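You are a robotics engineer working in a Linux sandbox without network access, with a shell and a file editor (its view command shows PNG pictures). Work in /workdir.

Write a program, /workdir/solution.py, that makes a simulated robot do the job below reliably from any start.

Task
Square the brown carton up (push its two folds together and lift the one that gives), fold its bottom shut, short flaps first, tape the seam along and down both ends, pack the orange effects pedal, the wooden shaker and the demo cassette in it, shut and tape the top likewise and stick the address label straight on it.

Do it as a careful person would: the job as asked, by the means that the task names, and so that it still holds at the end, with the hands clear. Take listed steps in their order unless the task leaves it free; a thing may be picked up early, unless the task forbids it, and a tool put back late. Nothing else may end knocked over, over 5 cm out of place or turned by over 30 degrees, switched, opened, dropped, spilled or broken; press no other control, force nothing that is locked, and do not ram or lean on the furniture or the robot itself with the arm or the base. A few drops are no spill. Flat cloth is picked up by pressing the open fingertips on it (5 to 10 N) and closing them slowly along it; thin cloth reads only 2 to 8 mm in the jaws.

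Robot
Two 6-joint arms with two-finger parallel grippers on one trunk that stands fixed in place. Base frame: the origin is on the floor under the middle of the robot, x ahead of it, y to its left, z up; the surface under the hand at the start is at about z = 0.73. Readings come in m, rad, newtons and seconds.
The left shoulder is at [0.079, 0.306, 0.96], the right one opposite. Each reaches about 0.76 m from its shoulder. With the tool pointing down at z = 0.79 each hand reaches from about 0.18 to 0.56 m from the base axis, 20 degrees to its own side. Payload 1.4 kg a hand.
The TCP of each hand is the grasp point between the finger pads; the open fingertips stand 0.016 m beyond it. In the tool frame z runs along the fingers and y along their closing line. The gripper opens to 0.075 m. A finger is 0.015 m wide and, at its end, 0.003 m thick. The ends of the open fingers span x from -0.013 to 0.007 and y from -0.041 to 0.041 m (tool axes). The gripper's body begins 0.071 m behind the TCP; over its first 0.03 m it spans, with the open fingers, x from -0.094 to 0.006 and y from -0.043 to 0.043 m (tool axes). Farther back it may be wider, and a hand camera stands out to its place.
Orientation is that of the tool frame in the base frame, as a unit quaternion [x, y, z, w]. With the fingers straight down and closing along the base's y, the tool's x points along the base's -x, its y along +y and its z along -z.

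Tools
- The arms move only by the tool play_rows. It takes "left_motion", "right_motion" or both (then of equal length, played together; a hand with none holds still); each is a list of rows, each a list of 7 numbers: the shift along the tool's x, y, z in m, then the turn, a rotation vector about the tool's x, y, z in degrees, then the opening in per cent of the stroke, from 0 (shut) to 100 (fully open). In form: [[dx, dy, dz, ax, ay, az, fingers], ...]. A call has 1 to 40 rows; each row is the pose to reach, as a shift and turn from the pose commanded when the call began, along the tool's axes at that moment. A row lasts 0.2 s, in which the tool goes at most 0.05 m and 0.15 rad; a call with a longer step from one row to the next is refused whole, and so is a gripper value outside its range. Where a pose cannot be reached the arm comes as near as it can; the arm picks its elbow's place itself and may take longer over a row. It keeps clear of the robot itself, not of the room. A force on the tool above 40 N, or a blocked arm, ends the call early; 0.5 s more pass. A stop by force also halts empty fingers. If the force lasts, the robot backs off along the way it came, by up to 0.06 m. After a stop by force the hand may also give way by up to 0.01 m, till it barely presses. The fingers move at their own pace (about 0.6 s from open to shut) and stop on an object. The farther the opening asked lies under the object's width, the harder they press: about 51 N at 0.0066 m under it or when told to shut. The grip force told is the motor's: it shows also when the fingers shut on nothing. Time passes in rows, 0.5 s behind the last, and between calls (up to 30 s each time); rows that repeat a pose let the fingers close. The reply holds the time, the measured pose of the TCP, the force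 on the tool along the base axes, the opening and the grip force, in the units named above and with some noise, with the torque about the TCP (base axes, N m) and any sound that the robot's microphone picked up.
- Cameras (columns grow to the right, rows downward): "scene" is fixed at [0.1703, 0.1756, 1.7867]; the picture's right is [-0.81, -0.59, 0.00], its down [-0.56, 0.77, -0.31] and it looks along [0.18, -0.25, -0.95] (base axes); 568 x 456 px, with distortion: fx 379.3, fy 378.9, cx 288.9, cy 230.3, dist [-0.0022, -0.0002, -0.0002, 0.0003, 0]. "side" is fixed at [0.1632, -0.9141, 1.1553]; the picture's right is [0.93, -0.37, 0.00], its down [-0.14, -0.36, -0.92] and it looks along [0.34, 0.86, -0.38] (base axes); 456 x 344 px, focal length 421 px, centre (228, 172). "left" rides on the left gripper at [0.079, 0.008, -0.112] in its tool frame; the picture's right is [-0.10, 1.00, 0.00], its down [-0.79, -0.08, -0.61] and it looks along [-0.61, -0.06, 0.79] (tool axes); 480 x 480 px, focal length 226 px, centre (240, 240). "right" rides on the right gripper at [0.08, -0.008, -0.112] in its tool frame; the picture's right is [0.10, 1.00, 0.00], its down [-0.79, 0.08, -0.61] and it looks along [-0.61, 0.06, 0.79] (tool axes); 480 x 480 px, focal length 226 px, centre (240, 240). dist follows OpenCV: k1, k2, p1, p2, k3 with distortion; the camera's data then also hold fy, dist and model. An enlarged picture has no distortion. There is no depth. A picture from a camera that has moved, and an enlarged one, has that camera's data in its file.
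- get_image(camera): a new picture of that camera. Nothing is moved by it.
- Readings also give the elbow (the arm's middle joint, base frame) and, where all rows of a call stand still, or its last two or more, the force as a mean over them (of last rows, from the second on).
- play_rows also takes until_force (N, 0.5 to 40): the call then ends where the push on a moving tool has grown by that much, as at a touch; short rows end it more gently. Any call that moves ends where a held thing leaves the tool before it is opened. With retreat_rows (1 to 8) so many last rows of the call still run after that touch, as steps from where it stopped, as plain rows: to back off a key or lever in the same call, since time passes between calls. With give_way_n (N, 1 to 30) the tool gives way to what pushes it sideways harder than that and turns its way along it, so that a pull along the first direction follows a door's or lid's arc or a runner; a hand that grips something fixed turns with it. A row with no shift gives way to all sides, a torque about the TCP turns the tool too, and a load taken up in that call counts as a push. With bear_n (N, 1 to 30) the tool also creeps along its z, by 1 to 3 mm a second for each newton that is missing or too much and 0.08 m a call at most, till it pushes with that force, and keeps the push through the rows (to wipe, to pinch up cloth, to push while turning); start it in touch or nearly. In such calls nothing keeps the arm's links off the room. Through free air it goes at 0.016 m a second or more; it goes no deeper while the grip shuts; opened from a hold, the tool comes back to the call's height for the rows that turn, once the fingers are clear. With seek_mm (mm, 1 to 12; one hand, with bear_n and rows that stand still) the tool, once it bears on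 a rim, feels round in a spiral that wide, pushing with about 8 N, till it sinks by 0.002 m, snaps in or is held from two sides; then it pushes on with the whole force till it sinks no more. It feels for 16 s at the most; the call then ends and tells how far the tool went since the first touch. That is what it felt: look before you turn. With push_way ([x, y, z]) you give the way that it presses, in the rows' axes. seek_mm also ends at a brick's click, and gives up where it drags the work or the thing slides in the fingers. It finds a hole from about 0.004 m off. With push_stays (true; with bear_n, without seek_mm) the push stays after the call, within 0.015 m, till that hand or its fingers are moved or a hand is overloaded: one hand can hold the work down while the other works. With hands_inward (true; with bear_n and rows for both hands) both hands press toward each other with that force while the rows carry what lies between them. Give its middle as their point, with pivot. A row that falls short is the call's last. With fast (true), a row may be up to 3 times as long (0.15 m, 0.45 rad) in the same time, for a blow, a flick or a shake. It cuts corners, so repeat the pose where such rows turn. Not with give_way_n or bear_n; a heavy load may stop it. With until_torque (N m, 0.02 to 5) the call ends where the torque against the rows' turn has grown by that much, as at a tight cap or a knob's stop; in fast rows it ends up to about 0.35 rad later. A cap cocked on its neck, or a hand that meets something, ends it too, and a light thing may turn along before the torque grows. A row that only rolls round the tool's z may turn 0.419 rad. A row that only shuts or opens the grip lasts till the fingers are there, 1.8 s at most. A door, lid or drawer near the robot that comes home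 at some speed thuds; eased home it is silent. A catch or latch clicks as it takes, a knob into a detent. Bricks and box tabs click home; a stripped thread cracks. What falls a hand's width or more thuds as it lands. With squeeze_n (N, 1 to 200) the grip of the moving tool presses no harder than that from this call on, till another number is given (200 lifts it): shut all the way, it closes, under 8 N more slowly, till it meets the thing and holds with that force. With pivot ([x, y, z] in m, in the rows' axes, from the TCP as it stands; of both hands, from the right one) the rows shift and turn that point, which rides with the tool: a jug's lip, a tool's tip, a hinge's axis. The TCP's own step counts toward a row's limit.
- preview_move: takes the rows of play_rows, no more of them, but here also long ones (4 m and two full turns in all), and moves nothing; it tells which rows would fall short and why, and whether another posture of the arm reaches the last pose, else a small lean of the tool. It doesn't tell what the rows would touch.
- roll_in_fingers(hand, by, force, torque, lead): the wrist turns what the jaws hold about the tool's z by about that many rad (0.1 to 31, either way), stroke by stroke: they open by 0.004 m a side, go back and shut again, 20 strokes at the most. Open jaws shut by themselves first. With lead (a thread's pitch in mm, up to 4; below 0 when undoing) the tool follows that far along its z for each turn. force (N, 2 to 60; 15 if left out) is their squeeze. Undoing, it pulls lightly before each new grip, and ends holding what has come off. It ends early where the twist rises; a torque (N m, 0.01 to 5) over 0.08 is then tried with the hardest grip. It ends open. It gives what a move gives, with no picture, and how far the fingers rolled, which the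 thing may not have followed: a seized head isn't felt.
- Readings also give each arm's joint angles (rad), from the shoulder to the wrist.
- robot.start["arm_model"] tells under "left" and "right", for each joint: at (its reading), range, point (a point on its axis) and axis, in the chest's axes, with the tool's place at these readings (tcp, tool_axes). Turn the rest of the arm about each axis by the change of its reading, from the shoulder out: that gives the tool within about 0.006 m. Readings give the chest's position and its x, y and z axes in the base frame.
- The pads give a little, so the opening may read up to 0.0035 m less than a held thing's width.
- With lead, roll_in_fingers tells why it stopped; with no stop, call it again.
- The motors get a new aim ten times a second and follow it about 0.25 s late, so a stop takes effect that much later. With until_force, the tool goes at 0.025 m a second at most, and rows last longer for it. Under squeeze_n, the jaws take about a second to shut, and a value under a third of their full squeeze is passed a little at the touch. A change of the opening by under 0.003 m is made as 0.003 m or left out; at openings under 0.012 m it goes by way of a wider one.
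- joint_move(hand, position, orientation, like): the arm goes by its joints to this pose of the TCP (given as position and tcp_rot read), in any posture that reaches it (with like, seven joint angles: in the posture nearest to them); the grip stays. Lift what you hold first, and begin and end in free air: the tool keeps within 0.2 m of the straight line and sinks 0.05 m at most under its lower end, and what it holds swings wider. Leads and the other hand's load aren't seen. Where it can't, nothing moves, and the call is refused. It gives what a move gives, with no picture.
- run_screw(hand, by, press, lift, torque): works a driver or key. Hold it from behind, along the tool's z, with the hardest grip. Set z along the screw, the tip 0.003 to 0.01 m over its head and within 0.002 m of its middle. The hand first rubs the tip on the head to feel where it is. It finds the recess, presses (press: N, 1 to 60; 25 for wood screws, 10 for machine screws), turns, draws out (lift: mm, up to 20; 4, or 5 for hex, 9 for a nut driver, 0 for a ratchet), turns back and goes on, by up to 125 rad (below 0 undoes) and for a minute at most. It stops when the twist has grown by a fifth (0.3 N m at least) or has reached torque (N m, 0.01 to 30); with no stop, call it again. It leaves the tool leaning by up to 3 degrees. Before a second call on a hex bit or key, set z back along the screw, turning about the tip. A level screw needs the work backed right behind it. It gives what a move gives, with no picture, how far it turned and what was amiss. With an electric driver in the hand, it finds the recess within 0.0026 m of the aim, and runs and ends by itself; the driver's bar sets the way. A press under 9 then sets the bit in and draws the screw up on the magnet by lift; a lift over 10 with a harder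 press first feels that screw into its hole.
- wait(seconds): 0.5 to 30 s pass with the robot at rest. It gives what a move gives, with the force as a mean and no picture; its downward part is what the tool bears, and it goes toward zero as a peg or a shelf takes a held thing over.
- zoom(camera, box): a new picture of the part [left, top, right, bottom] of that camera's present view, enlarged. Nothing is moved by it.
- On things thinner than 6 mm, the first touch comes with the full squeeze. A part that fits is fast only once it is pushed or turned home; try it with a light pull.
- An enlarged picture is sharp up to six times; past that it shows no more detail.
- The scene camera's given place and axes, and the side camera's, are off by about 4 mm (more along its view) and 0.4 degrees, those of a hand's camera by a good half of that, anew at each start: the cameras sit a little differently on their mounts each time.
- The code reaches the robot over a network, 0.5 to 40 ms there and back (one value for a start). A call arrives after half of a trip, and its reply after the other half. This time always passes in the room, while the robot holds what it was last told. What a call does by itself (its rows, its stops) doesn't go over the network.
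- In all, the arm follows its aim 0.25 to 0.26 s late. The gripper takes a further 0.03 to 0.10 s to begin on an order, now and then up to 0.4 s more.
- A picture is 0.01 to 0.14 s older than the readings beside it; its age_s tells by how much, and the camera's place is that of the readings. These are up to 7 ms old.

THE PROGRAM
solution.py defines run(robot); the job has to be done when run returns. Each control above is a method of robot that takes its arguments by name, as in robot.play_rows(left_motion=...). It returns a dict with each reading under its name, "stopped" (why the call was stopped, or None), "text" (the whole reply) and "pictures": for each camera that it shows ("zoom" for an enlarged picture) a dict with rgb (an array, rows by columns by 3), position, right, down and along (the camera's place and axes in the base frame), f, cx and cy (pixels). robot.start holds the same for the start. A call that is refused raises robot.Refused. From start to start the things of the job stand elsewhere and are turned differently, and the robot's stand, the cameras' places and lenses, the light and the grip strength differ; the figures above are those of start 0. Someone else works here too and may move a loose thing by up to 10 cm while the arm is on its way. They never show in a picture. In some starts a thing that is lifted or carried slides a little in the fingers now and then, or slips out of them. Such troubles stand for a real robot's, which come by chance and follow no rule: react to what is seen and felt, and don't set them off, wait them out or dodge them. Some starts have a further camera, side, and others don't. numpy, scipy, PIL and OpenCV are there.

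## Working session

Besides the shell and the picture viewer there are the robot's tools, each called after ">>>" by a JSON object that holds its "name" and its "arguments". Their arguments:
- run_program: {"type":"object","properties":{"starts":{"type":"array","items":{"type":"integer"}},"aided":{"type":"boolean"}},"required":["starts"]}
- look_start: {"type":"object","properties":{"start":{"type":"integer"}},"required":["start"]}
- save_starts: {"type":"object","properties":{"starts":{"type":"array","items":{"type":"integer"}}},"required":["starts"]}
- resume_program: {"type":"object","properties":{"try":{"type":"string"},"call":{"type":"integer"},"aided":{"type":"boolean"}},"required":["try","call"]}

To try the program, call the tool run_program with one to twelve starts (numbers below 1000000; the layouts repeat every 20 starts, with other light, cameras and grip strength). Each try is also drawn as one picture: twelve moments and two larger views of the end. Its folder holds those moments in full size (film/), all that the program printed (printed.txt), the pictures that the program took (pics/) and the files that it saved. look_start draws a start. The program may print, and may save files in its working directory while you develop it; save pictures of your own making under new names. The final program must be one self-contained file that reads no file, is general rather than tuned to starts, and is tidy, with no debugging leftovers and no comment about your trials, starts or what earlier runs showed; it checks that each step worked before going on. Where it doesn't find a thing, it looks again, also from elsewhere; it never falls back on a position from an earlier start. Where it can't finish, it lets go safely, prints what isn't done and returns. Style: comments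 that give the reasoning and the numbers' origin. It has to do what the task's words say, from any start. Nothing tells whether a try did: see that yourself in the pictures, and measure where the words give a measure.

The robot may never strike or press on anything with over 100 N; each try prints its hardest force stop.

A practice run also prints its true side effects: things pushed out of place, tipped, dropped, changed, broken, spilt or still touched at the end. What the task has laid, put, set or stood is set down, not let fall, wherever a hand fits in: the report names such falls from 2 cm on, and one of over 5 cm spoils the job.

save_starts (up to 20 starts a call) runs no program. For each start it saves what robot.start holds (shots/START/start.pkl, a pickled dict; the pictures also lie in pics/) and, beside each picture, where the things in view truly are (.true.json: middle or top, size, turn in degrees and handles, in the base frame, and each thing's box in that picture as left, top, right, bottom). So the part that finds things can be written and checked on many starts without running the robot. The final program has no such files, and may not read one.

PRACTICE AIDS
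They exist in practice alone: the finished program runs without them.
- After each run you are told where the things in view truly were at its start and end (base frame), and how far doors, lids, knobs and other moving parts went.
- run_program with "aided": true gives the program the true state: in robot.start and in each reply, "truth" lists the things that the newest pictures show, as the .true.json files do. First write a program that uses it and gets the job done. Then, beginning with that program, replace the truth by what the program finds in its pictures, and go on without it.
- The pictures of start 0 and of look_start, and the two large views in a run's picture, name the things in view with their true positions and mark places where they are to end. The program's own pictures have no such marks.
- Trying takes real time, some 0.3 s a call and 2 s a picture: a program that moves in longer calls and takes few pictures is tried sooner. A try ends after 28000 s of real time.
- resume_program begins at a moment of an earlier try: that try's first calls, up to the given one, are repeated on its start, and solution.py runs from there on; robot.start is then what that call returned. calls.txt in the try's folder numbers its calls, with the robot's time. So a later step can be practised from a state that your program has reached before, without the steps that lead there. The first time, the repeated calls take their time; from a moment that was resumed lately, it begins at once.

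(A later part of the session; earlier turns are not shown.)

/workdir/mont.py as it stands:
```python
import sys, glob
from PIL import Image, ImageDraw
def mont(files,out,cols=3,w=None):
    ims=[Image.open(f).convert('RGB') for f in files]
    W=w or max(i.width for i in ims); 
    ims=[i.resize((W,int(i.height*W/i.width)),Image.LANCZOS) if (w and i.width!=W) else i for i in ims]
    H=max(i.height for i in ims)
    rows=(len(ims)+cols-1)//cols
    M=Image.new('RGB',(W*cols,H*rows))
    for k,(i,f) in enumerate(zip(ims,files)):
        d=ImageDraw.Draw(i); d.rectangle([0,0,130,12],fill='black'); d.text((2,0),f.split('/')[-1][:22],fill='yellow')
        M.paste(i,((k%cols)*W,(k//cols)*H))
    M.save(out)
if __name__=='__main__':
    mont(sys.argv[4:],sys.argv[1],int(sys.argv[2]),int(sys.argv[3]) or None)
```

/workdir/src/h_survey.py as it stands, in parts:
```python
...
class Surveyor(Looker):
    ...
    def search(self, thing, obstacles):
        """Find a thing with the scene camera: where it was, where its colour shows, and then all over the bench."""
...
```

```bash
cd /workdir; cat src/c_space.py
```

```text
from b_body import *

TIP = 0.016  # the fingertips stand this far beyond the TCP
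CUBE = np.array(list(itertools.product((-1.0, 1.0), repeat=3)))


def tipped(point, R):
    """The TCP pose that puts the fingertips' end at `point`."""
    return Pose(point - TIP * R[..., 2], R)


def by_tip(point, along, camera_side):
    return tipped(point, aim(along, camera_side))


def hand_balls(opening):
    """The gripper as balls (x, y, z, radius) in the tool frame, for an opening in m. The fingertips come first."""
    balls = []
    # A finger is a wedge: flat on the camera's side, widening toward -x, thickening outward.
    for back, width, thick in ((0.003, 0.010, 0.003), (0.012, 0.020, 0.005), (0.024, 0.031, 0.007),
                               (0.038, 0.043, 0.013), (0.052, 0.056, 0.020), (0.066, 0.078, 0.026),
                               (0.082, 0.102, 0.030)):
        r = thick / 2
        balls += [(x, side * (opening / 2 + r), TIP - back, r) for side in (-1, 1)
                  for x in np.linspace(0.007 - r, 0.007 - width + r, 2 if back < 0.02 else 4)]
    balls += [(x, y, -0.088, 0.014) for x in (-0.007, -0.032, -0.057, -0.082) for y in (-0.03, 0.03)]
    balls += [(x, 0, -0.088, 0.014) for x in (-0.007, -0.044, -0.082)]
    balls += [(-0.08, 0, -0.11, 0.016)] + [(-0.044, 0, z, 0.031) for z in (-0.115, -0.14, -0.166)]
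    balls += [(x, 0, -0.127, 0.010) for x in (0.0, 0.02, 0.04, 0.06)] + [(0.085, 0, -0.126, 0.022)]
    return np.array(balls)


# The robot keeps its hands off its own body by a coarser shape. These balls were fitted to what preview_move refuses.
GUARD = np.array([(-0.027, 0, -0.038, 0.087), (-0.037, 0, -0.065, 0.096), (0.088, 0, -0.122, 0.041)])


def sized(points, radii):
    return np.concatenate([points, np.broadcast_to(np.asarray(radii, float)[..., None], points.shape[:-1] + (1,))], -1)


def placed(balls, pose):
    return sized(pose(balls[:, :3]), balls[:, 3])


def arm_balls(arm, q, carried):
    """Balls in the base frame: first those `carried` in the tool frame, then the arm's links."""
    pose, points, _ = arm.chain(q)
    shoulder, elbow, pitch, yaw = (points[..., i, :] for i in (1, 2, 3, 4))
    wrist = pose(arm.wrist)
    motor = unit(yaw - wrist)  # the wrist yaw motor sits beside the hand, on its axis
    links = [(elbow + (pitch - elbow) * s, 0.045 - 0.008 * s) for s in np.linspace(0, 1, 7)]
    links += [(shoulder + (elbow - shoulder) * s, 0.04) for s in (0.5, 0.75)]
    links += [(wrist + motor * 0.055, 0.036), ((wrist + pitch) / 2 + motor * 0.045, 0.034)]
    links = sized(np.stack([p for p, _ in links], -2), [r for _, r in links])
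    return np.concatenate([placed(carried, pose), links], -2)


class Block:
    """A box that stands for a thing the arms must keep off."""

    def __init__(self, name, frame, size):
        self.name, self.frame, self.half = name, frame, np.array(size, float) / 2

    def distance(self, points):
        d = np.abs((points - self.frame.p) @ self.frame.R) - self.half
        outside = np.maximum(d, 0)
        return np.sqrt(dot(outside, outside)) + np.minimum(d.max(-1), 0)

    def corners(self):
        return self.frame(CUBE * self.half)

    def within(self, parent, name=None):
        """This block, given in the frame `parent`, in the frame that `parent` is given in."""
        return Block(name or self.name, parent * self.frame, 2 * self.half)

    def balls(self, radius):
        """The box's shell as balls of this radius, in the parent frame."""
        inner = np.maximum(self.half - 0.8 * radius, 0)
        axes = [np.linspace(-h, h, int(np.ceil(h / radius * 1.2)) + 1) for h in inner]
        points = xyz(*grid(*axes))
        return sized(self.frame(points[(np.abs(points) >= inner - 1e-9).any(-1)]), radius)


def span(xs, ys, zs, name=""):
    """The block between these limits."""
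    limits = np.array([xs, ys, zs], float)
    return Block(name, Pose(limits.mean(1)), np.ptp(limits, axis=1))


class Cloud:
    """Balls as an obstacle: the other arm and what it holds."""

    def __init__(self, name, balls):
        radii = np.ceil(balls[:, 3] / 0.004 - 0.25) * 0.004  # a few sizes, each with its search tree
        self.name, self.trees = name, [(KDTree(balls[radii == radius, :3]), radius) for radius in np.unique(radii)]

    def distance(self, points):
        return np.min([tree.query(points)[0] - radius for tree, radius in self.trees], 0)


def gaps(balls, obstacles):
    """Each ball's gap to the nearest obstacle, up to 0.1 m."""
    least = np.full(balls.shape[:-1], 0.1)
    flat = balls.reshape(-1, 4)
    low, high = flat[:, :3].min(0, initial=9), flat[:, :3].max(0, initial=-9)
    for thing in obstacles:
        if thing.distance((low + high) / 2) < np.linalg.norm(high - low) / 2 + 0.1:
            least = np.minimum(least, thing.distance(balls[..., :3]) - balls[..., 3])
    return least


def clearance(balls, obstacles):
    return gaps(balls, obstacles).min(-1)


def orientations(most=70, step=10, rolls=24):
    """A grid of tool axes that lean up to `most` degrees from straight down."""
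    leans = [turn(heading(azimuth), lean) for lean in np.arange(0, most + 1, step)
             for azimuth in np.linspace(0, 360, max(1, round(360 * sin(lean) / step)), endpoint=False)]
    upright = aim(-UP, heading(np.arange(rolls) * 360 / rolls))
    return (np.array(leans)[:, None] @ upright).reshape(-1, 3, 3)


def smoothest(options, weight=0.25):
    """One of the (poses, scores) for each station, such that the worst score is high and the turns are small."""
    cost, back = None, []
    for k, (poses, scores) in enumerate(options):
        own = np.exp(-4 * scores)
        if k:
            before = options[k - 1][0].R.reshape(-1, 9)
            angle = np.arccos(np.clip((poses.R.reshape(-1, 9) @ before.T - 1) / 2, -1, 1))
            total = cost + weight * angle ** 2 * (1 + (angle / 0.6) ** 4)
            back.append(total.argmin(1))
            own = own + total.min(1)
        cost = own
    chosen = [int(cost.argmin())]
    for table in reversed(back):
        chosen.insert(0, int(table[chosen[0]]))
    return [o[0][i] for o, i in zip(options, chosen)], min(o[1][i] for o, i in zip(options, chosen))


def find_way(start, goal, free, low, high, rng):
    """A list of joint angles from start to goal with `free` straight moves between them (two growing trees)."""
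    if free(start, goal):
        return [start, goal]
    trees = [([start], [None]), ([goal], [None])]
    for k in range(600):
        (nodes, parents), (others, _) = trees[k % 2], trees[1 - k % 2]
        middle = start + (goal - start) * rng.random()
        target = np.clip(middle + rng.normal(size=6) * vec(0.6, 0.6, 0.6, 0.6, 0.5, 0.6) * (0.5 + k / 200), low, high)
        near = int(np.linalg.norm(np.array(nodes) - target, axis=1).argmin())
        step = target - nodes[near]
        new = nodes[near] + step * min(1, 0.6 / np.linalg.norm(step))
        if not free(nodes[near], new):
            continue
        nodes.append(new)
        parents.append(near)
        meet = int(np.linalg.norm(np.array(others) - new, axis=1).argmin())
        if free(new, others[meet]):
            halves = []
            for (points, links), i in zip(trees, (len(nodes) - 1, meet)[::1 - 2 * (k % 2)]):
                halves.append([])
                while i is not None:
                    halves[-1].append(points[i])
                    i = links[i]
            way = halves[0][::-1] + halves[1]
            short = [way[0]]
            while len(way) > 1:
                way = way[next(i for i in range(len(way) - 1, 0, -1) if i == 1 or free(way[0], way[i])):]
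                short.append(way[0])
            return short
    return None


class Mover(Body):
    """A body that knows what stands around it and plans its moves."""

    def __init__(self, robot):
        super().__init__(robot)
        self.load = {h: np.zeros((0, 4)) for h in HANDS}  # what each hand holds, as balls in the tool frame
        self.rng = np.random.default_rng(0)
        x, z = self.arm["left"].base[[0, 2]]
        # The plate that carries the arms, the mast between them and the arms' pedestals.
        self.trunk = [Block("plate", Pose((x - 0.045, 0, z - 0.07)), (0.23, 0.76, 0.03)),
                      Block("mast", Pose((x - 0.09, 0, z + 0.4)), (0.12, 0.12, 0.9))]
        self.trunk += [Block("pedestal", Pose(self.arm[h].base - 0.02 * UP), (0.08, 0.08, 0.12)) for h in HANDS]
        self.core = [span((-0.2, x + 0.078), (-0.4, 0.4), (0, z - 0.117))]  # what GUARD has to stay off
        self.core += [Block("pedestal", Pose(self.arm[h].base - 0.02 * UP), (0.055, 0.055, 0.09)) for h in HANDS]

    def carried(self, hand, opening=None):
        opening = self.grip[hand] if opening is None else opening
        return np.vstack([hand_balls(opening), self.load[hand]])

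    def guard(self, hand, command):
        """An arm as the robot takes it when it keeps the two apart: as commanded and read, fingers open, links 14 mm thicker.

        That agrees with preview_move to about 15 mm.
        """
        balls = arm_balls(self.read[hand], self.arm[hand].solve(command)[0], hand_balls(0.075)[np.r_[0:48:3, 48:68]])
        balls[..., -11:, 3] += 0.014
        return balls

    def other(self, hand):
        """The other arm as an obstacle."""
        h = HANDS[hand == "left"]
        return Cloud(h + " arm", np.vstack([arm_balls(self.arm[h], self.joints(h), self.carried(h))[20:],
                                            placed(self.guard(h, self.cmd[h]), self.arm[hand].mount)]))

    def ease(self, hand, poses, far, near=(), opening=None):
        """How well poses suit the arm: 1 with 0.35 rad to every joint's stop and 3 cm of room, 0 at the limit.

        What the fingers work on is `near`: to that, the gap need only grow with the distance from their tips.
        """
        q, margin = self.arm[hand].solve(poses)
        balls = arm_balls(self.arm[hand], q, self.carried(hand, opening))
        room = np.minimum(clearance(balls, list(far) + self.trunk), clearance(placed(GUARD, poses), self.core)) / 0.03
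        back = np.linalg.norm(balls[..., 8:, :3] - poses(0, 0, TIP)[..., None, :], axis=-1)
        close = (gaps(balls[..., 8:, :], near) / np.minimum(0.3 * back, 0.025)).min(-1)
        return np.minimum(np.minimum(room, close), margin / 0.35)

    def options(self, hand, poses, far, near=(), opening=None, liking=0.0):
        """The reachable ones of these poses and their scores, for `smoothest`."""
        reach = self.arm[hand].solve(poses)[1]
        keep = reach >= min(0.05, np.sort(reach)[-min(8, len(reach))])
        return poses[keep], np.minimum(self.ease(hand, poses[keep], far, near, opening), 1.2) + (liking + 0 * reach)[keep]

    def travel(self, hand, goal, obstacles, speed=0.24):
        """Take a hand to a pose through free air, 3 cm clear of everything where its ends allow that."""
        arm, carried = self.arm[hand], self.carried(hand, max(self.width(hand), self.grip[hand]))
        obstacles = list(obstacles) + self.trunk + [self.other(hand)]
        (start, _), (end, margin) = arm.solve(self.cmd[hand]), arm.solve(goal)
        if margin < -0.02:
            raise Failed(f"the {hand} arm does not reach its goal")

        def room(q):
            return np.minimum(clearance(arm_balls(arm, q, carried), obstacles),
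                              clearance(placed(GUARD, arm.chain(q)[0]), self.core) + 0.015)

        ends = np.array([start, end])
        tight = room(ends)

        def between(a, b, step):
            return np.linspace(a, b, int(np.abs(b - a).max() / step) + 2)

        for wanted in (0.03, 0.015, 0.006):
            def free(a, b):
                q = between(a, b, 0.05)
                away = np.abs(q[:, None] - ends).max(-1)
                need = np.minimum((tight - 0.003 + 0.06 * away).min(-1), wanted)
                return (room(q) >= need).all()

            way = find_way(start, end, free, arm.low + 0.05, arm.high - 0.05, self.rng)
            if way:
                break
        else:
            raise Failed(f"no free way for the {hand} arm")
        fine = arm.chain(np.vstack([between(a, b, 0.01)[1:] for a, b in zip(way, way[1:])]))[0]
        poses = [self.cmd[hand]]
        for k in range(1, len(fine.p)):
            far, angle = poses[-1].gap(fine[k])
            if far > 0.2 * speed or angle > 0.14:
                poses.append(fine[k - 1])
        self.glide({hand: poses[1:] + [goal]}, speed=0.25, spin=42)
```

```bash
cd /workdir; cat pk.sh lg.sh; cut -c1-220 runs/095_start0/log.txt | sed -n '/^\[25[0-9]/,$p' | grep -v "^  " | head -70
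```

```text
#!/bin/bash
# pk.sh run cols width tag... : montage of the peek pictures whose log line matches
d=/workdir/runs/$1; cols=$2; w=$3; shift 3
python3 - "$d" "$cols" "$w" "$@" <<'P'
import sys,re,os,glob,subprocess
d,cols,w=sys.argv[1:4]; out=[]
for l in open(d+'/peeks.txt'):
    n,tag=l.strip().split(' ',1)
    if any(re.search(t,tag) for t in sys.argv[4:]): out.append(f'{d}/pk{n}.png')
subprocess.run(['python3','/workdir/mont.py','/workdir/v/a.png',cols,w]+out)
P
#!/bin/bash
# lg.sh [pattern to drop]: logs of the newest run (all its starts)
n=$(ls -d /workdir/runs/*/ | sort | tail -1 | xargs basename | cut -c1-3)
for d in /workdir/runs/${n}_*; do echo "== $d"; grep -v "${1:- push \| roll \|^places\|^resume}" $d/log.txt | cut -c1-${2:-170}; done
[252 t=534] track 0.98 [  0.4    -0.237 -62.471] 89 [90. 78. 49. 49.] | true th=89 bbf=47 fbf=50 lbf=97 rbf=87 ftf=2 [0.334, -0.273, 0.856] -62 90 err [-3.  2.  1.] -0.5
places [  0.4    -0.237 -62.471] [1.02 1.02]
places [  0.44  -0.2  -58.  ] [1.21 0.25]
MARK close1 call 253 t=541 real 270
arrange 0 0.49 1.2 [1.0, 1.0, 0.82, 0.49, 1.0, 1.0, 1.0]
shift tape gun right 3.56 [ 0.5812 -0.5965 -1.0846] [ 0.52 -0.52 45.  ]
confirm tape gun 0.84 [ 4.6 -5.3  1.5]
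[262 t=556] taken tape gun right 0.0218 [ 0.5   0.   -0.87]
confirm tape gun 0.99 [ 1.9 -1.7  0.8]
[279 t=589] taken tape gun right 0.0218 [ 0.26 -0.   -0.97]
holder 0.74 [ 0.77 -0.   -0.64]
flaps hold it up 14.0 [90. 78. 49. 49.]
[284 t=609]   !! stopped in row 8 (left hand): the arm was blocked (hand on something outside); the commanded pose is now the m
[286 t=614] peek held [-0.0432 -0.0031  0.1798] [ 0.2  0.8 10.9] th=89 bbf=90 fbf=90 lbf=97 rbf=90 [0.335, -0.273, 0.856] -62 90
[287 t=617] roll [-140.  -55.  -10.    0.    0.] [-125.  -16.  -71.] [1. 0. 1.]
[288 t=619] roll [-118.  -62.  -10.    2.    0.] [-116.  -11.  -74.] [ 4. -0.  1.]
[289 t=621] roll [-120.  -62.  -10.    6.    0.] [-64. -18. -70.] [ 5. -0.  0.]
[290 t=624] roll [-120.    0.  -10.    6.    0.] [-65. -17. -11.] [ 4. -0. -0.]
[291 t=624] peek leg th=89 bbf=90 fbf=90 lbf=97 rbf=90 
[292 t=627] roll [-120.    4.  -10.    0.    0.] [-107.  -10.  -11.] [-1. -0. -0.]
[293 t=628] roll [-108.   24.  -10.    0.    0.] [-100.   -9.    7.] [-0.  0. -0.]
[294 t=629] roll [-100.   18.  -10.    0.    0.] [-92.  -9.   5.] [1. 1. 0.]
[295 t=631] roll [-100.   12.  -10.    0.    7.] [-87. -28. -26.] [-1. -1.  1.]
[296 t=633] roll [-103.   24.  -10.    0.    0.] [-95. -10.   7.] [-2.  0.  0.]
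[297 t=634] roll [-95.  18. -10.   0.   0.] [-87.  -9.   5.] [2. 0. 1.]
[298 t=636] roll [-95.  12. -10.   0.   7.] [-83. -26. -25.] [ 0. -0.  0.]
[299 t=638] roll [-98.  24. -10.   0.   0.] [-89. -11.   8.] [-2.  0. -1.]
[300 t=640] roll [-90.  18. -10.   0.   0.] [-82. -11.   5.] [1. 1. 1.]
[301 t=642] roll [-90.  12. -10.   0.   7.] [-78. -27. -26.] [ 1. -0.  1.]
[302 t=644] roll [-40.  12.  -8.   1.   7.] [-62. -24. -26.] [3. 0. 0.]
[303 t=644] peek first end th=88 bbf=90 fbf=90 lbf=97 rbf=90 
[307 t=658] roll [ 20. -24.  15.   1.   7.] [ 57. -64. -73.] [1. 0. 1.]
[308 t=663] roll [ 50. -73.  35.   1.   7.] [  72.  -38. -104.] [2. 1. 1.]
[309 t=666] roll [  70. -104.   55.    1.    7.] [  90.   -6. -102.] [7. 2. 7.]
[310 t=670] roll [  85. -102.   78.    1.    7.] [107. -15. -92.] [ 9. -2. 20.]
[311 t=670] peek top th=92 bbf=90 fbf=86 lbf=96 rbf=90 btf=2 rtf=-25 [0.185, 0.05, 0.845] -77 85
anchor [0.64] [  0.06 -45.    65.   -30.  ]
resync left 0.024 0.09
[315 t=679] peek anchor [-0.0961  0.0443  0.0982] [-0.1 -0.1  0.7] th=92 bbf=90 fbf=86 lbf=96 rbf=90 btf=2 rtf=-26 [0.185, 0.05, 0.844] -77 85
[316 t=681] roll [113. -92.  78.   1.   4.] [130. -20. -77.] [ 4. -2. 13.]
[317 t=682] roll [119. -92.  78.   1.   4.] [130. -22. -75.] [ 4. -2. 11.]
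[318 t=684] roll [125. -92.  78.   1.   4.] [136. -21. -75.] [ 4. -1. 11.]
[319 t=685] roll [131. -92.  78.   1.   4.] [138. -23. -72.] [ 5. -1. 11.]
[320 t=686] roll [ 138. -113.   78.   -2.    0.] [139. -32. -61.] [ 3. -0. 13.]
[321 t=688] roll [ 139. -113.   78.   -6.    1.] [134. -41. -57.] [-1. -0. 14.]
[322 t=690] roll [ 139. -139.   64.   -6.    1.] [122. -40. -92.] [-2. -1.  8.]
[323 t=692] roll [ 139. -166.   50.   -6.    1.] [ 114.  -33. -125.] [-1. -0.  8.]
[324 t=692] peek second end [-0.0968  0.044   0.0973] [-1.2 -0.2  0.3] th=92 bbf=84 fbf=84 lbf=96 rbf=90 rtf=-43 [0.186, 0.091, 0.859] -84 85
[325 t=695] roll [ 114. -125.   42.   -3.    0.] [ 104.  -29. -119.] [-1.  1. -0.]
[326 t=697] roll [ 114. -125.   33.   -3.    0.] [  99.  -34. -126.] [-1. -0. -0.]
[327 t=700] roll [ 149. -125.   45.    0.    0.] [ 163.  -10. -115.] [2. 0. 1.]
[328 t=700] peek cut th=92 bbf=59 fbf=54 lbf=96 rbf=89 rtf=-24 [0.185, 0.086, 0.841] -79 80
resync right 0.018 0.1
[339 t=730] track 0.0 [  0.398  -0.233 -62.471] 89 [90. 90. 90. 90.] | true th=90 bbf=53 fbf=53 lbf=96 rbf=87  
resync right 0.023 0.03
[341 t=735] track 0.47 [  0.398  -0.233 -62.471] 89 [90. 90. 90. 90.] | true th=90 bbf=53 fbf=53 lbf=96 rbf=87 [0.196, 0.095, 0.847] -78 86 err [ 133. -363.   10.] 15.5
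[342 t=735] track 0.9 [  0.268   0.11  -78.295] 89 [90. 90. 90. 90.] | true th=90 bbf=53 fbf=53 lbf=96 rbf=87 [0.196, 0.095, 0.847] -78 86 err [-3.  1. 10.] -0.3
tape [[-0.1, -0.2, -0.1, -0.3, -0.1, -0.4, -3.0, -2.7, -4.4, -4.4, -4.4, -0.3, -0.2, 0.0, -0.0, -0.2, -0.1], [-1.4, -2.2, -2.7, -2.3, -2.0, -2.1, -12.8, -10.0, -9.5, -8.7, -8.8, -3.0, -2.8, -3.0, -2.4, -2.3, -0.6]]
tape [[0.0, 0.1, 0.1], [-0.0, 0.1, 0.1]]
tape [[-0.1, -0.3, -0.1], [0.0, 0.2, 0.1]]
arrange 0 -4.87 -19.46 [0.92, 1.0, -1.05, -4.87, -3.23, -2.18, -3.38]
TROUBLE Traceback (most recent call last):
a_base.Failed: there is no room for the hands

[358 t=769] track 0.9 [  0.268   0.11  -78.02 ] 90 [90. 90. 90. 90.] | true th=90 bbf=53 fbf=53 lbf=96 rbf=87 [0.196, 0.095, 0.847] -78 86 err [-3. -0. 10.] -0.0
[359 t=769] track 0.89 [  0.268   0.11  -77.821] 90 [90. 90. 90. 90.] | true th=90 bbf=53 fbf=53 lbf=96 rbf=87 [0.196, 0.095, 0.847] -78 86 err [-3. -1.  9.] 0.2
[360 t=769] track 0.91 [  0.268   0.11  -78.014] 90 [90. 90. 90. 90.] | true th=90 bbf=53 fbf=53 lbf=96 rbf=87 [0.196, 0.095, 0.847] -78 86 err [-3. -1. 10.] -0.0
tape [[-0.0, -0.2, -0.2, -0.1, -0.1, -0.4, -3.5, -2.9, -4.6, -4.8, -4.8, -0.4, -0.4, -0.1, -0.3, -0.3, -0.2], [-1.9, -2.9, -2.6, -2.3, -2.2, -1.9, -13.0, -10.3, -8.9, -8.0, -8.0, -2.5, -2.6, -2.7, -2.0, -2.0, -0.3]]
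tape [[0.0, 0.2, 0.1], [-0.0, 0.0, -0.0]]
tape [[0.2, -0.2, -0.2], [-0.1, -0.2, 0.3]]
```

```bash
cd /workdir; cat src/m_tape.py
```

```text
from l_fold import *

ROLLER, ROLLER_RADIUS = vec(0.1415, -0.05, 0.029), 0.012  # the roller's middle, in the gun's frame
END = LONG + CARD / 2 + ROLLER_RADIUS  # from the carton's middle to that of a roller on an end wall
LEG = 0.062  # how far down the ends the roller goes; the tape stops about 15 mm short of that
STICK = 6.0  # N on the roller: the tape sticks where it is rolled on with about 4, and the joints' friction takes up to 2
ANCHOR = 13.0  # N on the carton's top keep it from sliding under that, at a friction of 0.3 both above and below
SIDE = {"left": -1, "right": 1}


def strip(top):
    """The roller's place along the seam and over the top, and the gun's pitch, at the turning points of a strip.

    The tape wraps the roller on one side only, so the gun has to pitch forward as it goes round the carton. On a high
    carton it pitches further, which keeps its handle under the left arm. At 39 degrees its blade meets the last wall.
    """
    return ((-END - 0.02, -0.055, -10), (-END, 0.012, -10), (0.04, 0.012, 25),
            (END, 0.012, np.interp(top, (0.105, 0.179), (62, 78))), (END, -LEG, 50), (END, -LEG, 33), (END + 0.03, -LEG, 45))


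def gun_at(frame, top, along, up, pitch):
    """The gun's frame with its roller over the seam, which it follows from right to left."""
    return frame * Pose((-along, 0, top + up), aim(vec(0, -1, 0), vec(sin(pitch), 0, -cos(pitch)))) * Pose(-ROLLER)


def leaning(azimuth, lean, roll):
    """Tool axes that lean from straight down toward an azimuth; at roll 0 the camera is underneath."""
    return aim(heading(azimuth) * sin(lean)[..., None] - UP * cos(lean)[..., None], -UP) @ turn(UP, roll)


def holding(frame, top, lean, yaw=0.0):
    """The open left hand with one fingertip on each long flap."""
    return frame * tipped(xyz(-0.03, 0, top), leaning(yaw + 0 * lean, lean, 0))


def least_gap(some, others):
    """The gap between two sets of balls, for each of a stack of them."""
    a, b = some[..., :3], others[..., :3]
    square = dot(a, a)[..., None] + dot(b, b)[..., None, :] - 2 * a @ b.swapaxes(-1, -2)
    return (np.sqrt(np.abs(square)) - some[..., 3, None] - others[..., None, :, 3]).min((-1, -2))


def tape_contrast(picture, middles, across):
    """How much redder and how much lighter a strip is at these points than beside it; 1 is the least that tape shows.

    Tape goes 0.7 of the step from card's colour to its roll's (0.2 in deep shade), or shines where it mirrors a lamp.
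    Bare card differs by under 0.05 in both. Places that the robot hides are left out.
    """
    pixels = picture.view.pixel((middles[:, None] + np.outer((-0.012, 0.012, -0.042, 0.042), across)).reshape(-1, 3))
    tint, light = log_colour(picture.view.rgb)
    step = vec(*TINTS["tape"]) - TINTS["card"]
    images = (tint @ step / (step @ step) / 0.12, light / 0.12)
    contrast = np.column_stack([sample(image, pixels).reshape(-1, 4) @ vec(1, 1, -1, -1) / 2 for image in images])
    log("tape", np.round(contrast.T, 1).tolist())  #D
    return contrast[sample(picture.hidden * 1.0, pixels).reshape(-1, 4).max(1) == 0]


class Taper(Folder):
    """Tapes the seam with the tape gun."""

    tape_look = None  # the contrast of the taped seam in the scene camera

    def strip_room(self, frames, top):
        """The right hand's stations for a strip, and the balls that the gun goes through."""
        guns = [gun_at(frames, top, *point) for point in strip(top)]
        balls = np.vstack([block.balls(0.025) for block in self.things["tape gun"].blocks])
        return ([("right", gun * gun_grasp(True), 0.024, []) for gun in guns], np.concatenate([placed(balls, gun) for gun in guns], -2))

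    def last_turn(self, frames, top):
        """The gun's frames on its way round the left end, and the right hand's commands for them."""
        guns = [gun_at(frames, top, *point) for point in strip(top)[3:6]]
        return guns, [self.arm["right"].pushing(gun * gun_grasp(True), (GUN_WEIGHT * UP, gun(GUN_MIDDLE)), (force, gun(ROLLER)))
                      for gun, force in zip(guns, (-STICK * UP, STICK * frames.R[..., 0], STICK * frames.R[..., 0]))]

    def anchors(self, frames, top, styles):
        """For each style and frame: the left hand pressing on the far flap, past the gun at the left end; and its ease."""
        left, (guns, commands) = self.arm["left"], self.last_turn(frames, top)
        balls = np.vstack([block.balls(0.02) for block in self.things["tape gun"].blocks])
        swept = np.concatenate([placed(balls, gun) for gun in guns], -2)
        passing = np.concatenate([self.guard("right", command) for command in commands], -2)
        lid = span((-LONG, LONG), (-SHORT, SHORT), (0, top))
        poses, eases = [], []
        for along, *angles in zip(*styles):
            tool = tipped(vec(-along, 0.04, top), leaning(*angles))
            pose = frames * tool
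            room = np.minimum(least_gap(arm_balls(left, left.solve(pose)[0], hand_balls(0.0))[:, 16:], swept),
                              least_gap(self.guard("left", self.pressing("left", pose, -ANCHOR * UP)), passing) - 0.005)
            poses.append(pose)
            # Pressed down near its corner, the carton would swing round that.
            eases.append(np.minimum(self.ease("left", pose, self.fixed(), (), 0.0), room / 0.03) - 10 * max(along - 0.06, 0)
                         - (clearance(placed(hand_balls(0.0)[8:], tool), [lid]) < 0.001))
        return Pose.stack(poses), np.array(eases)

    def anchor(self, top):
        """Pin the carton down with the left hand and pull against the roller's push, where the robot lets the gun go by."""
        frame = self.carton.frame
        styles = grid((0.03, 0.045, 0.06, 0.075, 0.09), np.arange(-60, -14, 15), (55, 65), np.arange(-90, 1, 30))
        poses, eases = self.anchors(Pose.stack([frame]), top, styles)
        for k in np.argsort(-eases[:, 0])[[0, 1, 2, 4, 7, 11, 16, 22]]:
            pose = poses[k, 0]
            command = self.pressing("left", pose, -ANCHOR * UP - 2.5 * frame.R[:, 0])
            log("anchor", np.round(eases[k], 2), np.array(styles)[:, k])  #D
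            self.travel("left", pose.moved(0.025 * UP), self.obstacles())
            if self.allowed({"left": [command] * 4, "right": [self.cmd["right"]] + self.last_turn(frame, top)[1]}):
                return self.move({"left": [pose, command]}, speed=0.08, hold=1)
        self.park("left", self.obstacles())

    def seal(self):
        """Tape the seam, and once more if there are bare places."""
        strips = 0
        while not (self.carton.flaps.min() == 90 and self.taped()):
            strips += 1
            if strips > 3:
                raise Failed("the tape does not cover the seam")
            try:
                self.tape()
            except Slipped:
                self.lift_off("left")
                self.lost("right")
            self.track()

    def seam_contrast(self):
        seam = self.carton.frame(xyz(np.linspace(-0.097, 0.097, 17), 0, self.carton.top()))
        across = self.carton.frame.R[:, 1]
        sides = np.vstack([seam + 0.045 * across, seam - 0.045 * across])
        self.clear_view(sides, self.obstacles())
        return tape_contrast(self.look("scene", sides), seam, across)

    def taped(self):
        """Whether there is tape on the whole seam, and 40 mm down both ends."""
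        frame, seam = self.carton.frame, self.seam_contrast()
        self.tape_look, shown = np.median(seam, 0), list(seam)
        for hand, side in SIDE.items():
            leg = frame(xyz(side * (LONG + CARD / 2), 0, self.carton.top() - vec(0.034, 0.04, 0.046)))
            self.face(hand, leg.mean(0), side * frame.R[:, 0])
            # An end may lie in deep shade, where a third of the contrast has to do; the mean takes the grain out.
            contrast = tape_contrast(self.look(hand), leg, frame.R[:, 1])
            shown += [3 * contrast.mean(0)] if len(contrast) else []
            self.park(hand, self.obstacles(), np.vstack(self.carton.shape()))
        return all(np.abs(contrast).max() > 1 for contrast in shown)

    def tape(self):
        carton = self.carton
        top = carton.top()
        stations, swept = self.strip_room(Pose.stack([carton.frame]), top)
        self.arrange(stations, 0.0, swept)
        self.park("left", self.obstacles())
        self.fetch(self.things["tape gun"], uses(self.things["tape gun"]))
        rest, tool = self.last_seen, self.held["right"][1]
        self.travel("right", self.bearing_load("right", gun_at(carton.frame, top, -END - 0.04, 0, -10) * tool), self.obstacles(), 0.15)
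        self.check_hold("right")
        self.hold_shut(top)
        self.first_end(top)
        # The tape keeps the flaps shut from here on, and the roller's own pressure keeps the carton in its place.
        carton.reshape(flaps=np.full(4, 90.0), colours=("card", "tape"))
        self.lift_off("left", -0.5 * carton.frame.R[:, 0])
        self.move({"left": [0.0]})
        self.park("left", self.obstacles() + [Cloud("gun", swept[0])])
        self.second_end(top)
        self.lift_off("left")
        self.park("left", self.obstacles(), np.vstack(carton.shape()))
        self.put("right", rest)

    def lift_off(self, hand, aside=0.0):
        now = self.pose(hand)
        self.move({hand: [now, now.moved(0.04 * (UP + aside))]}, speed=0.07)

    def hold_shut(self, top):
        """Press both long flaps down with the left hand, which also keeps the carton from sliding under the roller.

        Each flap takes 6.5 N near its edge. The less the hand leans, the harder it can press.
        """
        carton = self.carton
        lean, yaw = grid(np.arange(20, 66, 5), np.arange(-30, 31, 10))
        poses = holding(carton.frame, top, lean, yaw)
        ease = self.rate([("left", poses.moved(rise * UP), 0.06, [carton.body()]) for rise in (0, 0.08)], self.obstacles(carton)[1:])
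        pose = poses[int((np.minimum(3 * ease, 1) - np.abs(yaw) / 100 - lean / 50).argmax())]
        log("holder", round(ease.max(), 2), np.round(pose.R[:, 2] @ carton.frame.R, 2))  #D
        push = 0.2 * carton.frame.R[:, 0] - UP
        self.reach("left", pose.moved(0.08 * UP), 0.06)
        self.move({"left": [pose.moved(0.045 * UP), self.pressing("left", pose.moved(0.02 * UP), 8 * push), 0.04]}, speed=0.06, hold=2)
        log("flaps hold it up", np.round(1000 * (self.tip("left")[2] - BENCH - top)), np.round(carton.flaps))  #D
        for share in (0.8, 1):
            # A hand that the flaps still hold up lags by that much more.
            high = max(self.tip("left")[2] - BENCH - top - 0.006, 0)
            self.move({"left": self.pressing("left", pose.moved(share * high * UP), 16 * push)}, speed=0.03, hold=2)
        peek(self, f"held {carton.frame.inv()(self.tip('left'))} {self.force('left')}")  #D

    def roller(self, top):
        """Where the roller is: along the seam, and over the top."""
        x, _, z = self.carton.frame.inv()((self.pose("right") * self.held["right"][1].inv())(ROLLER))
        return -x, z - top

    def roll(self, top, along, up, pitch, forward=0.0, down=0.0, hold=1):
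        """Bring the roller to a place and have it push there with these forces; returns where it has got to."""
        frame, tool = self.carton.frame, self.held["right"][1]
        gun = gun_at(frame, top, along, up, pitch)
        command = self.bearing_load("right", gun * tool, (-forward * frame.R[:, 0] - down * UP, gun(ROLLER)))
        self.move({"right": command}, speed=0.04, spin=15, hold=hold)
        self.check_hold("right")
        log(now(self), "roll", np.round([along * 1000, up * 1000, pitch, forward, down]), np.round(1000 * frame.inv()((self.pose("right") * tool.inv())(ROLLER)) * (-1, 1, 1) - (0, 0, 1000 * top)), np.round((self.force("right") + 4.3 * UP) @ frame.R))  #D
        return self.roller(top)

    def first_end(self, top):
        """Roll the tape up the right end and onto the top."""
        self.roll(top, *strip(top)[0])
        # Where the roller meets the wall tells where the carton is, as the gun lies in the hand.
        wall = -END
        self.carton.frame *= Pose((wall - self.roll(top, wall + 0.002, -LEG, -10, 2.5, hold=2)[0], 0, 0))
        self.roll(top, wall, -LEG, -10, STICK)
        self.roll(top, wall, 0, -10, STICK)
        peek(self, "leg", self.carton.frame(LONG, 0, top - 0.03), 0.09)  #D
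        # Under pressure the roller would snap over the edge and run on loose, so it is set down anew just behind it.
        self.roll(top, wall, 0.004, -10, 0, hold=0)
        for along in wall + vec(0.02, 0.025, 0.03):
            self.roll(top, along - 0.008, 0.024, -10, hold=0)
            self.roll(top, along, 0.018, -10, hold=0)
            level = self.roll(top, along, ROLLER_RADIUS, -10, 0.1, STICK + 1)[1]
            if level > 0.003:
                break
        else:
            level = ROLLER_RADIUS  # with the tape stuck on, the only way out is to go on and cut it
        self.roll(top, -0.04, level, -8, 0.6, STICK + 1, hold=2)
        peek(self, "first end", self.carton.frame(LONG, 0, top - 0.03), 0.09)  #D

    def second_end(self, top):
        """Roll on along the seam and down the left end, and cut the tape."""
        level, steep, u = self.roller(top)[1], strip(top)[3][2], self.carton.frame.R[:, 0]
        for along, pitch in ((0.02, 15), (0.05, 35), (0.07, 55), (0.085, steep)):
            along, level = self.roll(top, along, level, pitch, 0.6, STICK + 1, hold=2)
        peek(self, "top")  #D
        self.anchor(top)
        peek(self, f"anchor {self.carton.frame.inv()(self.tip('left'))} {self.force('left')}")  #D
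        for along in np.arange(along + 0.006, END + 0.015, 0.006):
            wall, up = self.roll(top, along, level, steep, 0.6, STICK if along < LONG else 4)
            if up < level - 0.008:
                break
        wall = max(wall, END - 0.006)
        level -= ROLLER_RADIUS
        wall = self.roll(top, wall, level - 0.009, steep, -1.5)[0]
        for down, pitch in ((0.009, steep), (0.035, (steep + 50) / 2), (LEG, 50)):
            self.roll(top, wall, level - down, pitch, -STICK, 0.6)
        peek(self, f"second end {self.carton.frame.inv()(self.tip('left'))} {self.force('left')}")  #D
        wall, up = self.roller(top)
        for pitch in (42, 33):
            self.roll(top, wall, up, pitch, -3, hold=2)
        self.roll(top, wall + 0.035, up, 45)
        peek(self, "cut")  #D
```

View /workdir/runs/095_start0/film.png

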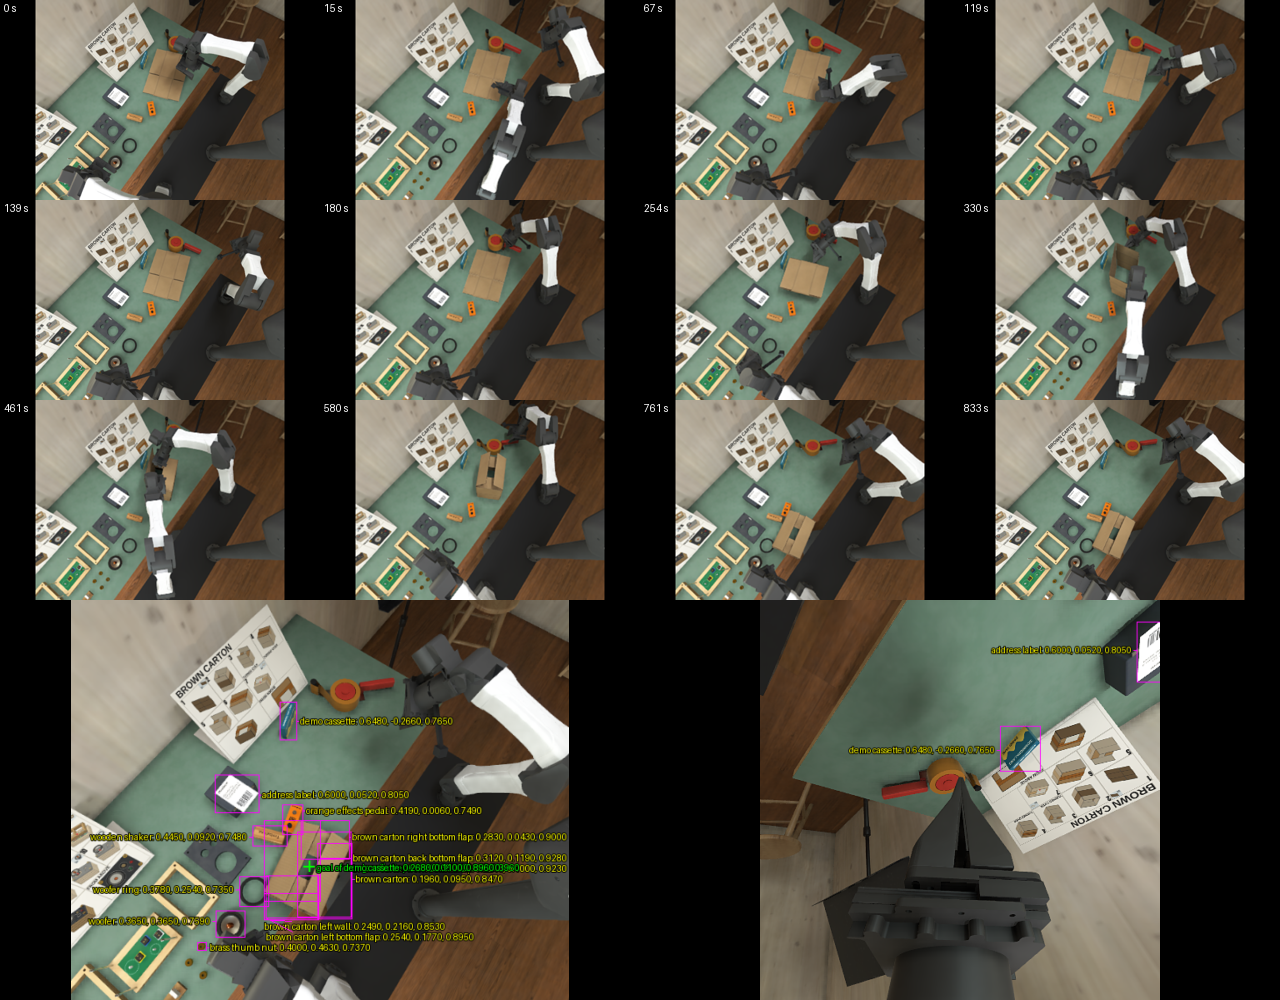

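```bash
cd /workdir; python3 - <<'E'
import glob,re
for d in sorted(glob.glob('runs/0[89]*')):
    try: L=open(d+'/log.txt').read().split('\n')
    except: continue
    tr=None
    for i,l in enumerate(L):
        m=re.search(r'track [\d.]+ \[([^\]]*)\]',l)
        if m: tr=m.group(1)
        if l.startswith('holder'):
            seg=L[i:i+14]
            held=[s for s in seg if 'peek held' in s]; rolls=[re.findall(r'\[([^\]]*)\]',s)[2] for s in seg if ' roll ' in s][:4]
            bl=any('blocked' in s for s in seg[:5])
            if held:
                h=re.findall(r'\[([^\]]*)\]',held[0])
                print(d[5:],' '.join(tr.split()),'|',l[7:],'|',' '.join(h[1].split()),'F',h[2].split()[-1],'BL' if bl else '',[r.split()[0] for r in rolls])
E
grep -n "LAG" src/*.py | head; sed -n '/^class Kinematics/,$p' src/a_base.py
```

```text
src/a_base.py:15:LAG = 0.09  # how far a hand may lag its command: from 0.1 m on, the robot takes the arm for blocked
src/a_base.py:216:        return 10 * LAG / np.linalg.norm(self.pushing(pose, (-10 * UP, pose.p)).p - pose.p, axis=-1)
src/j_handle.py:106:        return arm.pushing(pose, (force * LAG / np.maximum(lag, LAG), tip))
class Kinematics:
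    """One arm's geometry, read from robot.start["arm_model"], for its six real joints.

    The arm is a yaw joint, three pitch joints in one plane, a wrist yaw and a roll,
    so a pose can be solved in closed form. All methods take stacks too.
    """

    REAL = [0, 1, 3, 4, 5, 6]
    STIFFNESS = vec(80, 80, 80, 10, 10, 10)  # N m/rad: reported joint torque over joint lag

    def __init__(self, model, chest):
        self.zero = np.array(model["at"])[self.REAL]
        self.low, self.high = np.array(model["range"])[self.REAL].T
        self.points = chest(np.array(model["point"])[self.REAL])
        self.axes = unit(np.array(model["axis"])[self.REAL] @ chest.R.T)
        self.tool = chest * Pose(model["tcp"], Rotation.from_matrix(np.array(model["tool_axes"]).T).as_matrix())
        base, shoulder, elbow, pitch, yaw, roll = self.points
        self.base = vec(base[0], base[1], shoulder[2])
        self.mirror = np.sign(self.axes[0, 2])
        self.offset = np.linalg.norm(shoulder - self.base)
        self.upper, self.fore = np.linalg.norm(elbow - shoulder), np.linalg.norm(pitch - elbow)
        outward = np.cross(self.axes[1], UP)
        self.crank = np.arctan2((pitch - elbow) @ outward, (pitch - elbow)[2]) - self.zero[1] - self.zero[2]
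        wrist = roll + self.axes[5] * ((yaw - roll) @ self.axes[5])
        self.link = np.linalg.norm(wrist - pitch)
        self.wrist = self.tool.inv()(wrist)
        self.offsets, self.mount = np.zeros(6), Pose()

    def corrected(self, error):
        """This arm with its joints' zeros off by error[:6] and its base moved by error[6:]."""
        arm = copy.copy(self)
        arm.offsets, arm.mount = error[:6], slight(error[6:], self.base)
        return arm

    def chain(self, q):
        """The tool's pose, and a point on and the direction of each joint's axis."""
        angles = (np.asarray(q) + self.offsets - self.zero) / DEG
        none = 0 * angles[..., :1]
        frame = Pose(self.mount.p + none, self.mount.R + none[..., None])
        points, axes = [], []
        for i, (point, axis) in enumerate(zip(self.points, self.axes)):
            points.append(frame(point))
            axes.append(frame.R @ axis)
            R = frame.R @ turn(axis, angles[..., i])
            frame = Pose(points[-1] - R @ point, R)
        return frame * self.tool, np.stack(points, -2), np.stack(axes, -2)

    def solve(self, goal):
        """Joint angles for a pose, and how far the nearest joint is from its stop (rad; below 0: out of reach)."""
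        goal = self.mount.inv() * goal
        w = goal(self.wrist) - self.base
        radius = np.hypot(w[..., 0], w[..., 1])
        out, side = heading(bearing(w)), heading(bearing(w) + 90)
        x, z = goal.R[..., 0], goal.R[..., 2]
        pitch = np.arctan2(dot(z, out), z[..., 2]) % (2 * np.pi)
        r, h = radius - self.offset - self.link * np.sin(pitch), w[..., 2] - self.link * np.cos(pitch)
        reach = np.hypot(r, h)
        cosine = (reach ** 2 - self.upper ** 2 - self.fore ** 2) / (2 * self.upper * self.fore)
        bend = np.arccos(np.clip(cosine, -1, 1))
        shoulder = np.arctan2(r, h) - np.arctan2(self.fore * np.sin(bend), self.upper + self.fore * np.cos(bend))
        elbow = bend - self.crank
        normal = out * np.cos(pitch)[..., None] - UP * np.sin(pitch)[..., None]
        q = np.stack([self.mirror * bearing(w) * DEG, shoulder, elbow, pitch - shoulder - elbow,
                      np.arccos(np.clip(self.mirror * dot(z, side), -1, 1)),
                      self.mirror * np.arctan2(dot(np.cross(normal, x), z), dot(normal, x))], -1) - self.offsets
        # A stretched elbow counts as a stop too: 0.3 rad of bend is 6 mm short of full reach.
        stretch = np.where(cosine < 1, bend - 0.3, -0.3 - 5 * (reach - self.upper - self.fore))
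        return q, np.minimum(np.minimum(q - self.low, self.high - q).min(-1), stretch)

    def pushing(self, pose, *loads):
        """The command that leaves the soft joints at `pose` while they exert each (force, point) of `loads`."""
        q = self.solve(pose)[0]
        reached, points, axes = self.chain(q)
        torque = sum(dot(np.cross(axes, at[..., None, :] - points), force[..., None, :]) for force, at in loads)
        return self.chain(q + torque / self.STIFFNESS)[0] * reached.inv() * pose

    def strength(self, pose):
        """How hard the fingers can press down at a pose."""
        return 10 * LAG / np.linalg.norm(self.pushing(pose, (-10 * UP, pose.p)).p - pose.p, axis=-1)Traceback (most recent call last):
  File "<stdin>", line 15, in <module>
AttributeError: 'NoneType' object has no attribute 'split'
```

```bash
cd /workdir; cat > t/hold.py <<'E'
import glob,re,sys
for d in sorted(glob.glob(sys.argv[1])):
    try: L=open(d+'/log.txt').read().split('\n')
    except: continue
    tr='?'
    for i,l in enumerate(L):
        m=re.search(r'track [\d.]+ \[([^\]]*)\]',l)
        if m: tr=m.group(1)
        if l.startswith('holder'):
            seg=L[i:i+14]
            held=[s for s in seg if 'peek held' in s]; rolls=[re.findall(r'\[([^\]]*)\]',s)[2] for s in seg if ' roll ' in s][:4]
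            bl=any('blocked' in s for s in seg[:5])
            if held:
                h=re.findall(r'\[([^\]]*)\]',held[0])
                print(d[5:],' '.join(tr.split()),'|',' '.join(l[7:].split()),'|',' '.join(h[1].split()),'F',h[2].split()[-1],'BL' if bl else '',*[r.split()[0] for r in rolls])
E
python3 t/hold.py 'runs/0[89]*'
```

```text
080_start5 ? | 1.0 | -0.0385 -0.0032 0.1754 F 16.8  -142. -121. -119. -119.
088_start5 0.474 -0.2 -46.248 | 0.74 | -0.0154 -0.0002 0.198 F 3.2 BL -124. -87. -48. -48.
090_start0 0.399 -0.238 -62.302 | 0.74 [ 0.71 -0. -0.71] | -0.0096 -0.0005 0.2034 F 2.8 BL -124. -83. 5. 12.
090_start7 0.42 -0.219 -62.411 | 0.89 [ 0.71 -0. -0.71] | -0.0322 -0.0012 0.1774 F 11.6  -140. -121. -118. -117.
090_start7 0.42 -0.22 -62.423 | 0.89 [ 0.71 0. -0.71] | -0.0371 -0.0011 0.1773 F 14.2  -139. -131. -128. -128.
090_start7 0.421 -0.23 -62.139 | 0.8 [ 0.71 -0. -0.71] | -0.0359 -0.0008 0.1776 F 13.9  -143. -133. -130. -129.
092_start10 0.437 -0.198 -58.044 | 0.89 [ 0.71 -0. -0.71] | -0.0349 -0.002 0.1804 F 14.4  -140. -120. -117. -117.
092_start10 0.434 -0.187 -53.208 | 1.0 [ 0.57 -0. -0.82] | -0.0333 0.0033 0.1058 F 14.8  -142. -121. -116. -116.
092_start3 0.445 -0.173 -54.011 | 1.0 [ 0.64 0. -0.77] | -0.0314 -0.0003 0.1781 F 14.1  -141. -118. -116. -116.
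092_start3 0.445 -0.172 -54.483 | 1.0 [ 0.64 -0. -0.77] | -0.0461 -0.0043 0.1772 F 15.9  -141. -119. -117. -117.
092_start3 0.448 -0.172 -53.981 | 1.0 [ 0.64 0. -0.77] | -0.0453 -0.0024 0.1772 F 13.5  -143. -120. -116. -116.
092_start5 0.475 -0.159 -49.955 | 0.88 [ 0.64 -0. -0.77] | -0.0329 0.0007 0.1775 F 14.9  -140. -120. -116. -115.
092_start7 0.417 -0.22 -62.539 | 0.89 [ 0.71 -0. -0.71] | -0.0321 0.0006 0.1777 F 13.3  -141. -121. -116. -116.
093_start0 0.397 -0.238 -61.921 | 0.74 [ 0.71 0. -0.71] | -0.0307 -0.0016 0.1804 F 14.6  -140. -122. -117. -116.
093_start15 0.456 -0.14 -53.622 | 1.0 [ 0.57 0. -0.82] | -0.0306 -0.0013 0.1782 F 17.2  -142. -118. -116. -116.
093_start19 0.436 -0.201 -54.671 | 0.89 [ 0.64 -0. -0.77] | -0.0273 0.0013 0.1795 F 15.  -142. -122. -115. -115.
093_start4 0.435 -0.179 -53.17 | 0.99 [ 0.64 0. -0.77] | -0.0403 -0.0072 0.1778 F 15.6  -123. -114. -115. -115.
093_start8 0.394 -0.189 -62.442 | 1.0 [ 0.57 -0. -0.82] | -0.0285 0.0014 0.1784 F 17.  -140. -120. -117. -116.
093_start9 0.398 -0.235 -61.653 | 0.88 [ 0.71 -0. -0.71] | -0.0306 -0.0003 0.1791 F 14.  -140. -121. -117. -117.
095_start0 0.4 -0.237 -62.471 | 0.74 [ 0.77 -0. -0.64] | -0.0432 -0.0031 0.1798 F 10.9 BL -125. -116. -64. -65.
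095_start5 0.436 -0.217 -57.94 | 0.74 [ 0.71 -0. -0.71] | -0.0301 -0.0002 0.1783 F 12.1  -139. -120. -117. -117.
095_start5 0.421 -0.206 -59.849 | 1.0 [ 0.57 0. -0.82] | -0.03 0.0014 0.1039 F 15.1  -141. -121. -117. -117.
095_start9 0.399 -0.236 -61.922 | 0.74 [ 0.71 -0. -0.71] | -0.0324 -0.0007 0.1795 F 14.7  -138. -124. -117. -117.
095_start9 0.441 -0.201 -54.977 | 1.0 [ 0.64 0. -0.77] | -0.0351 0.0006 0.1046 F 14.8  -142. -124. -116. -116.
```

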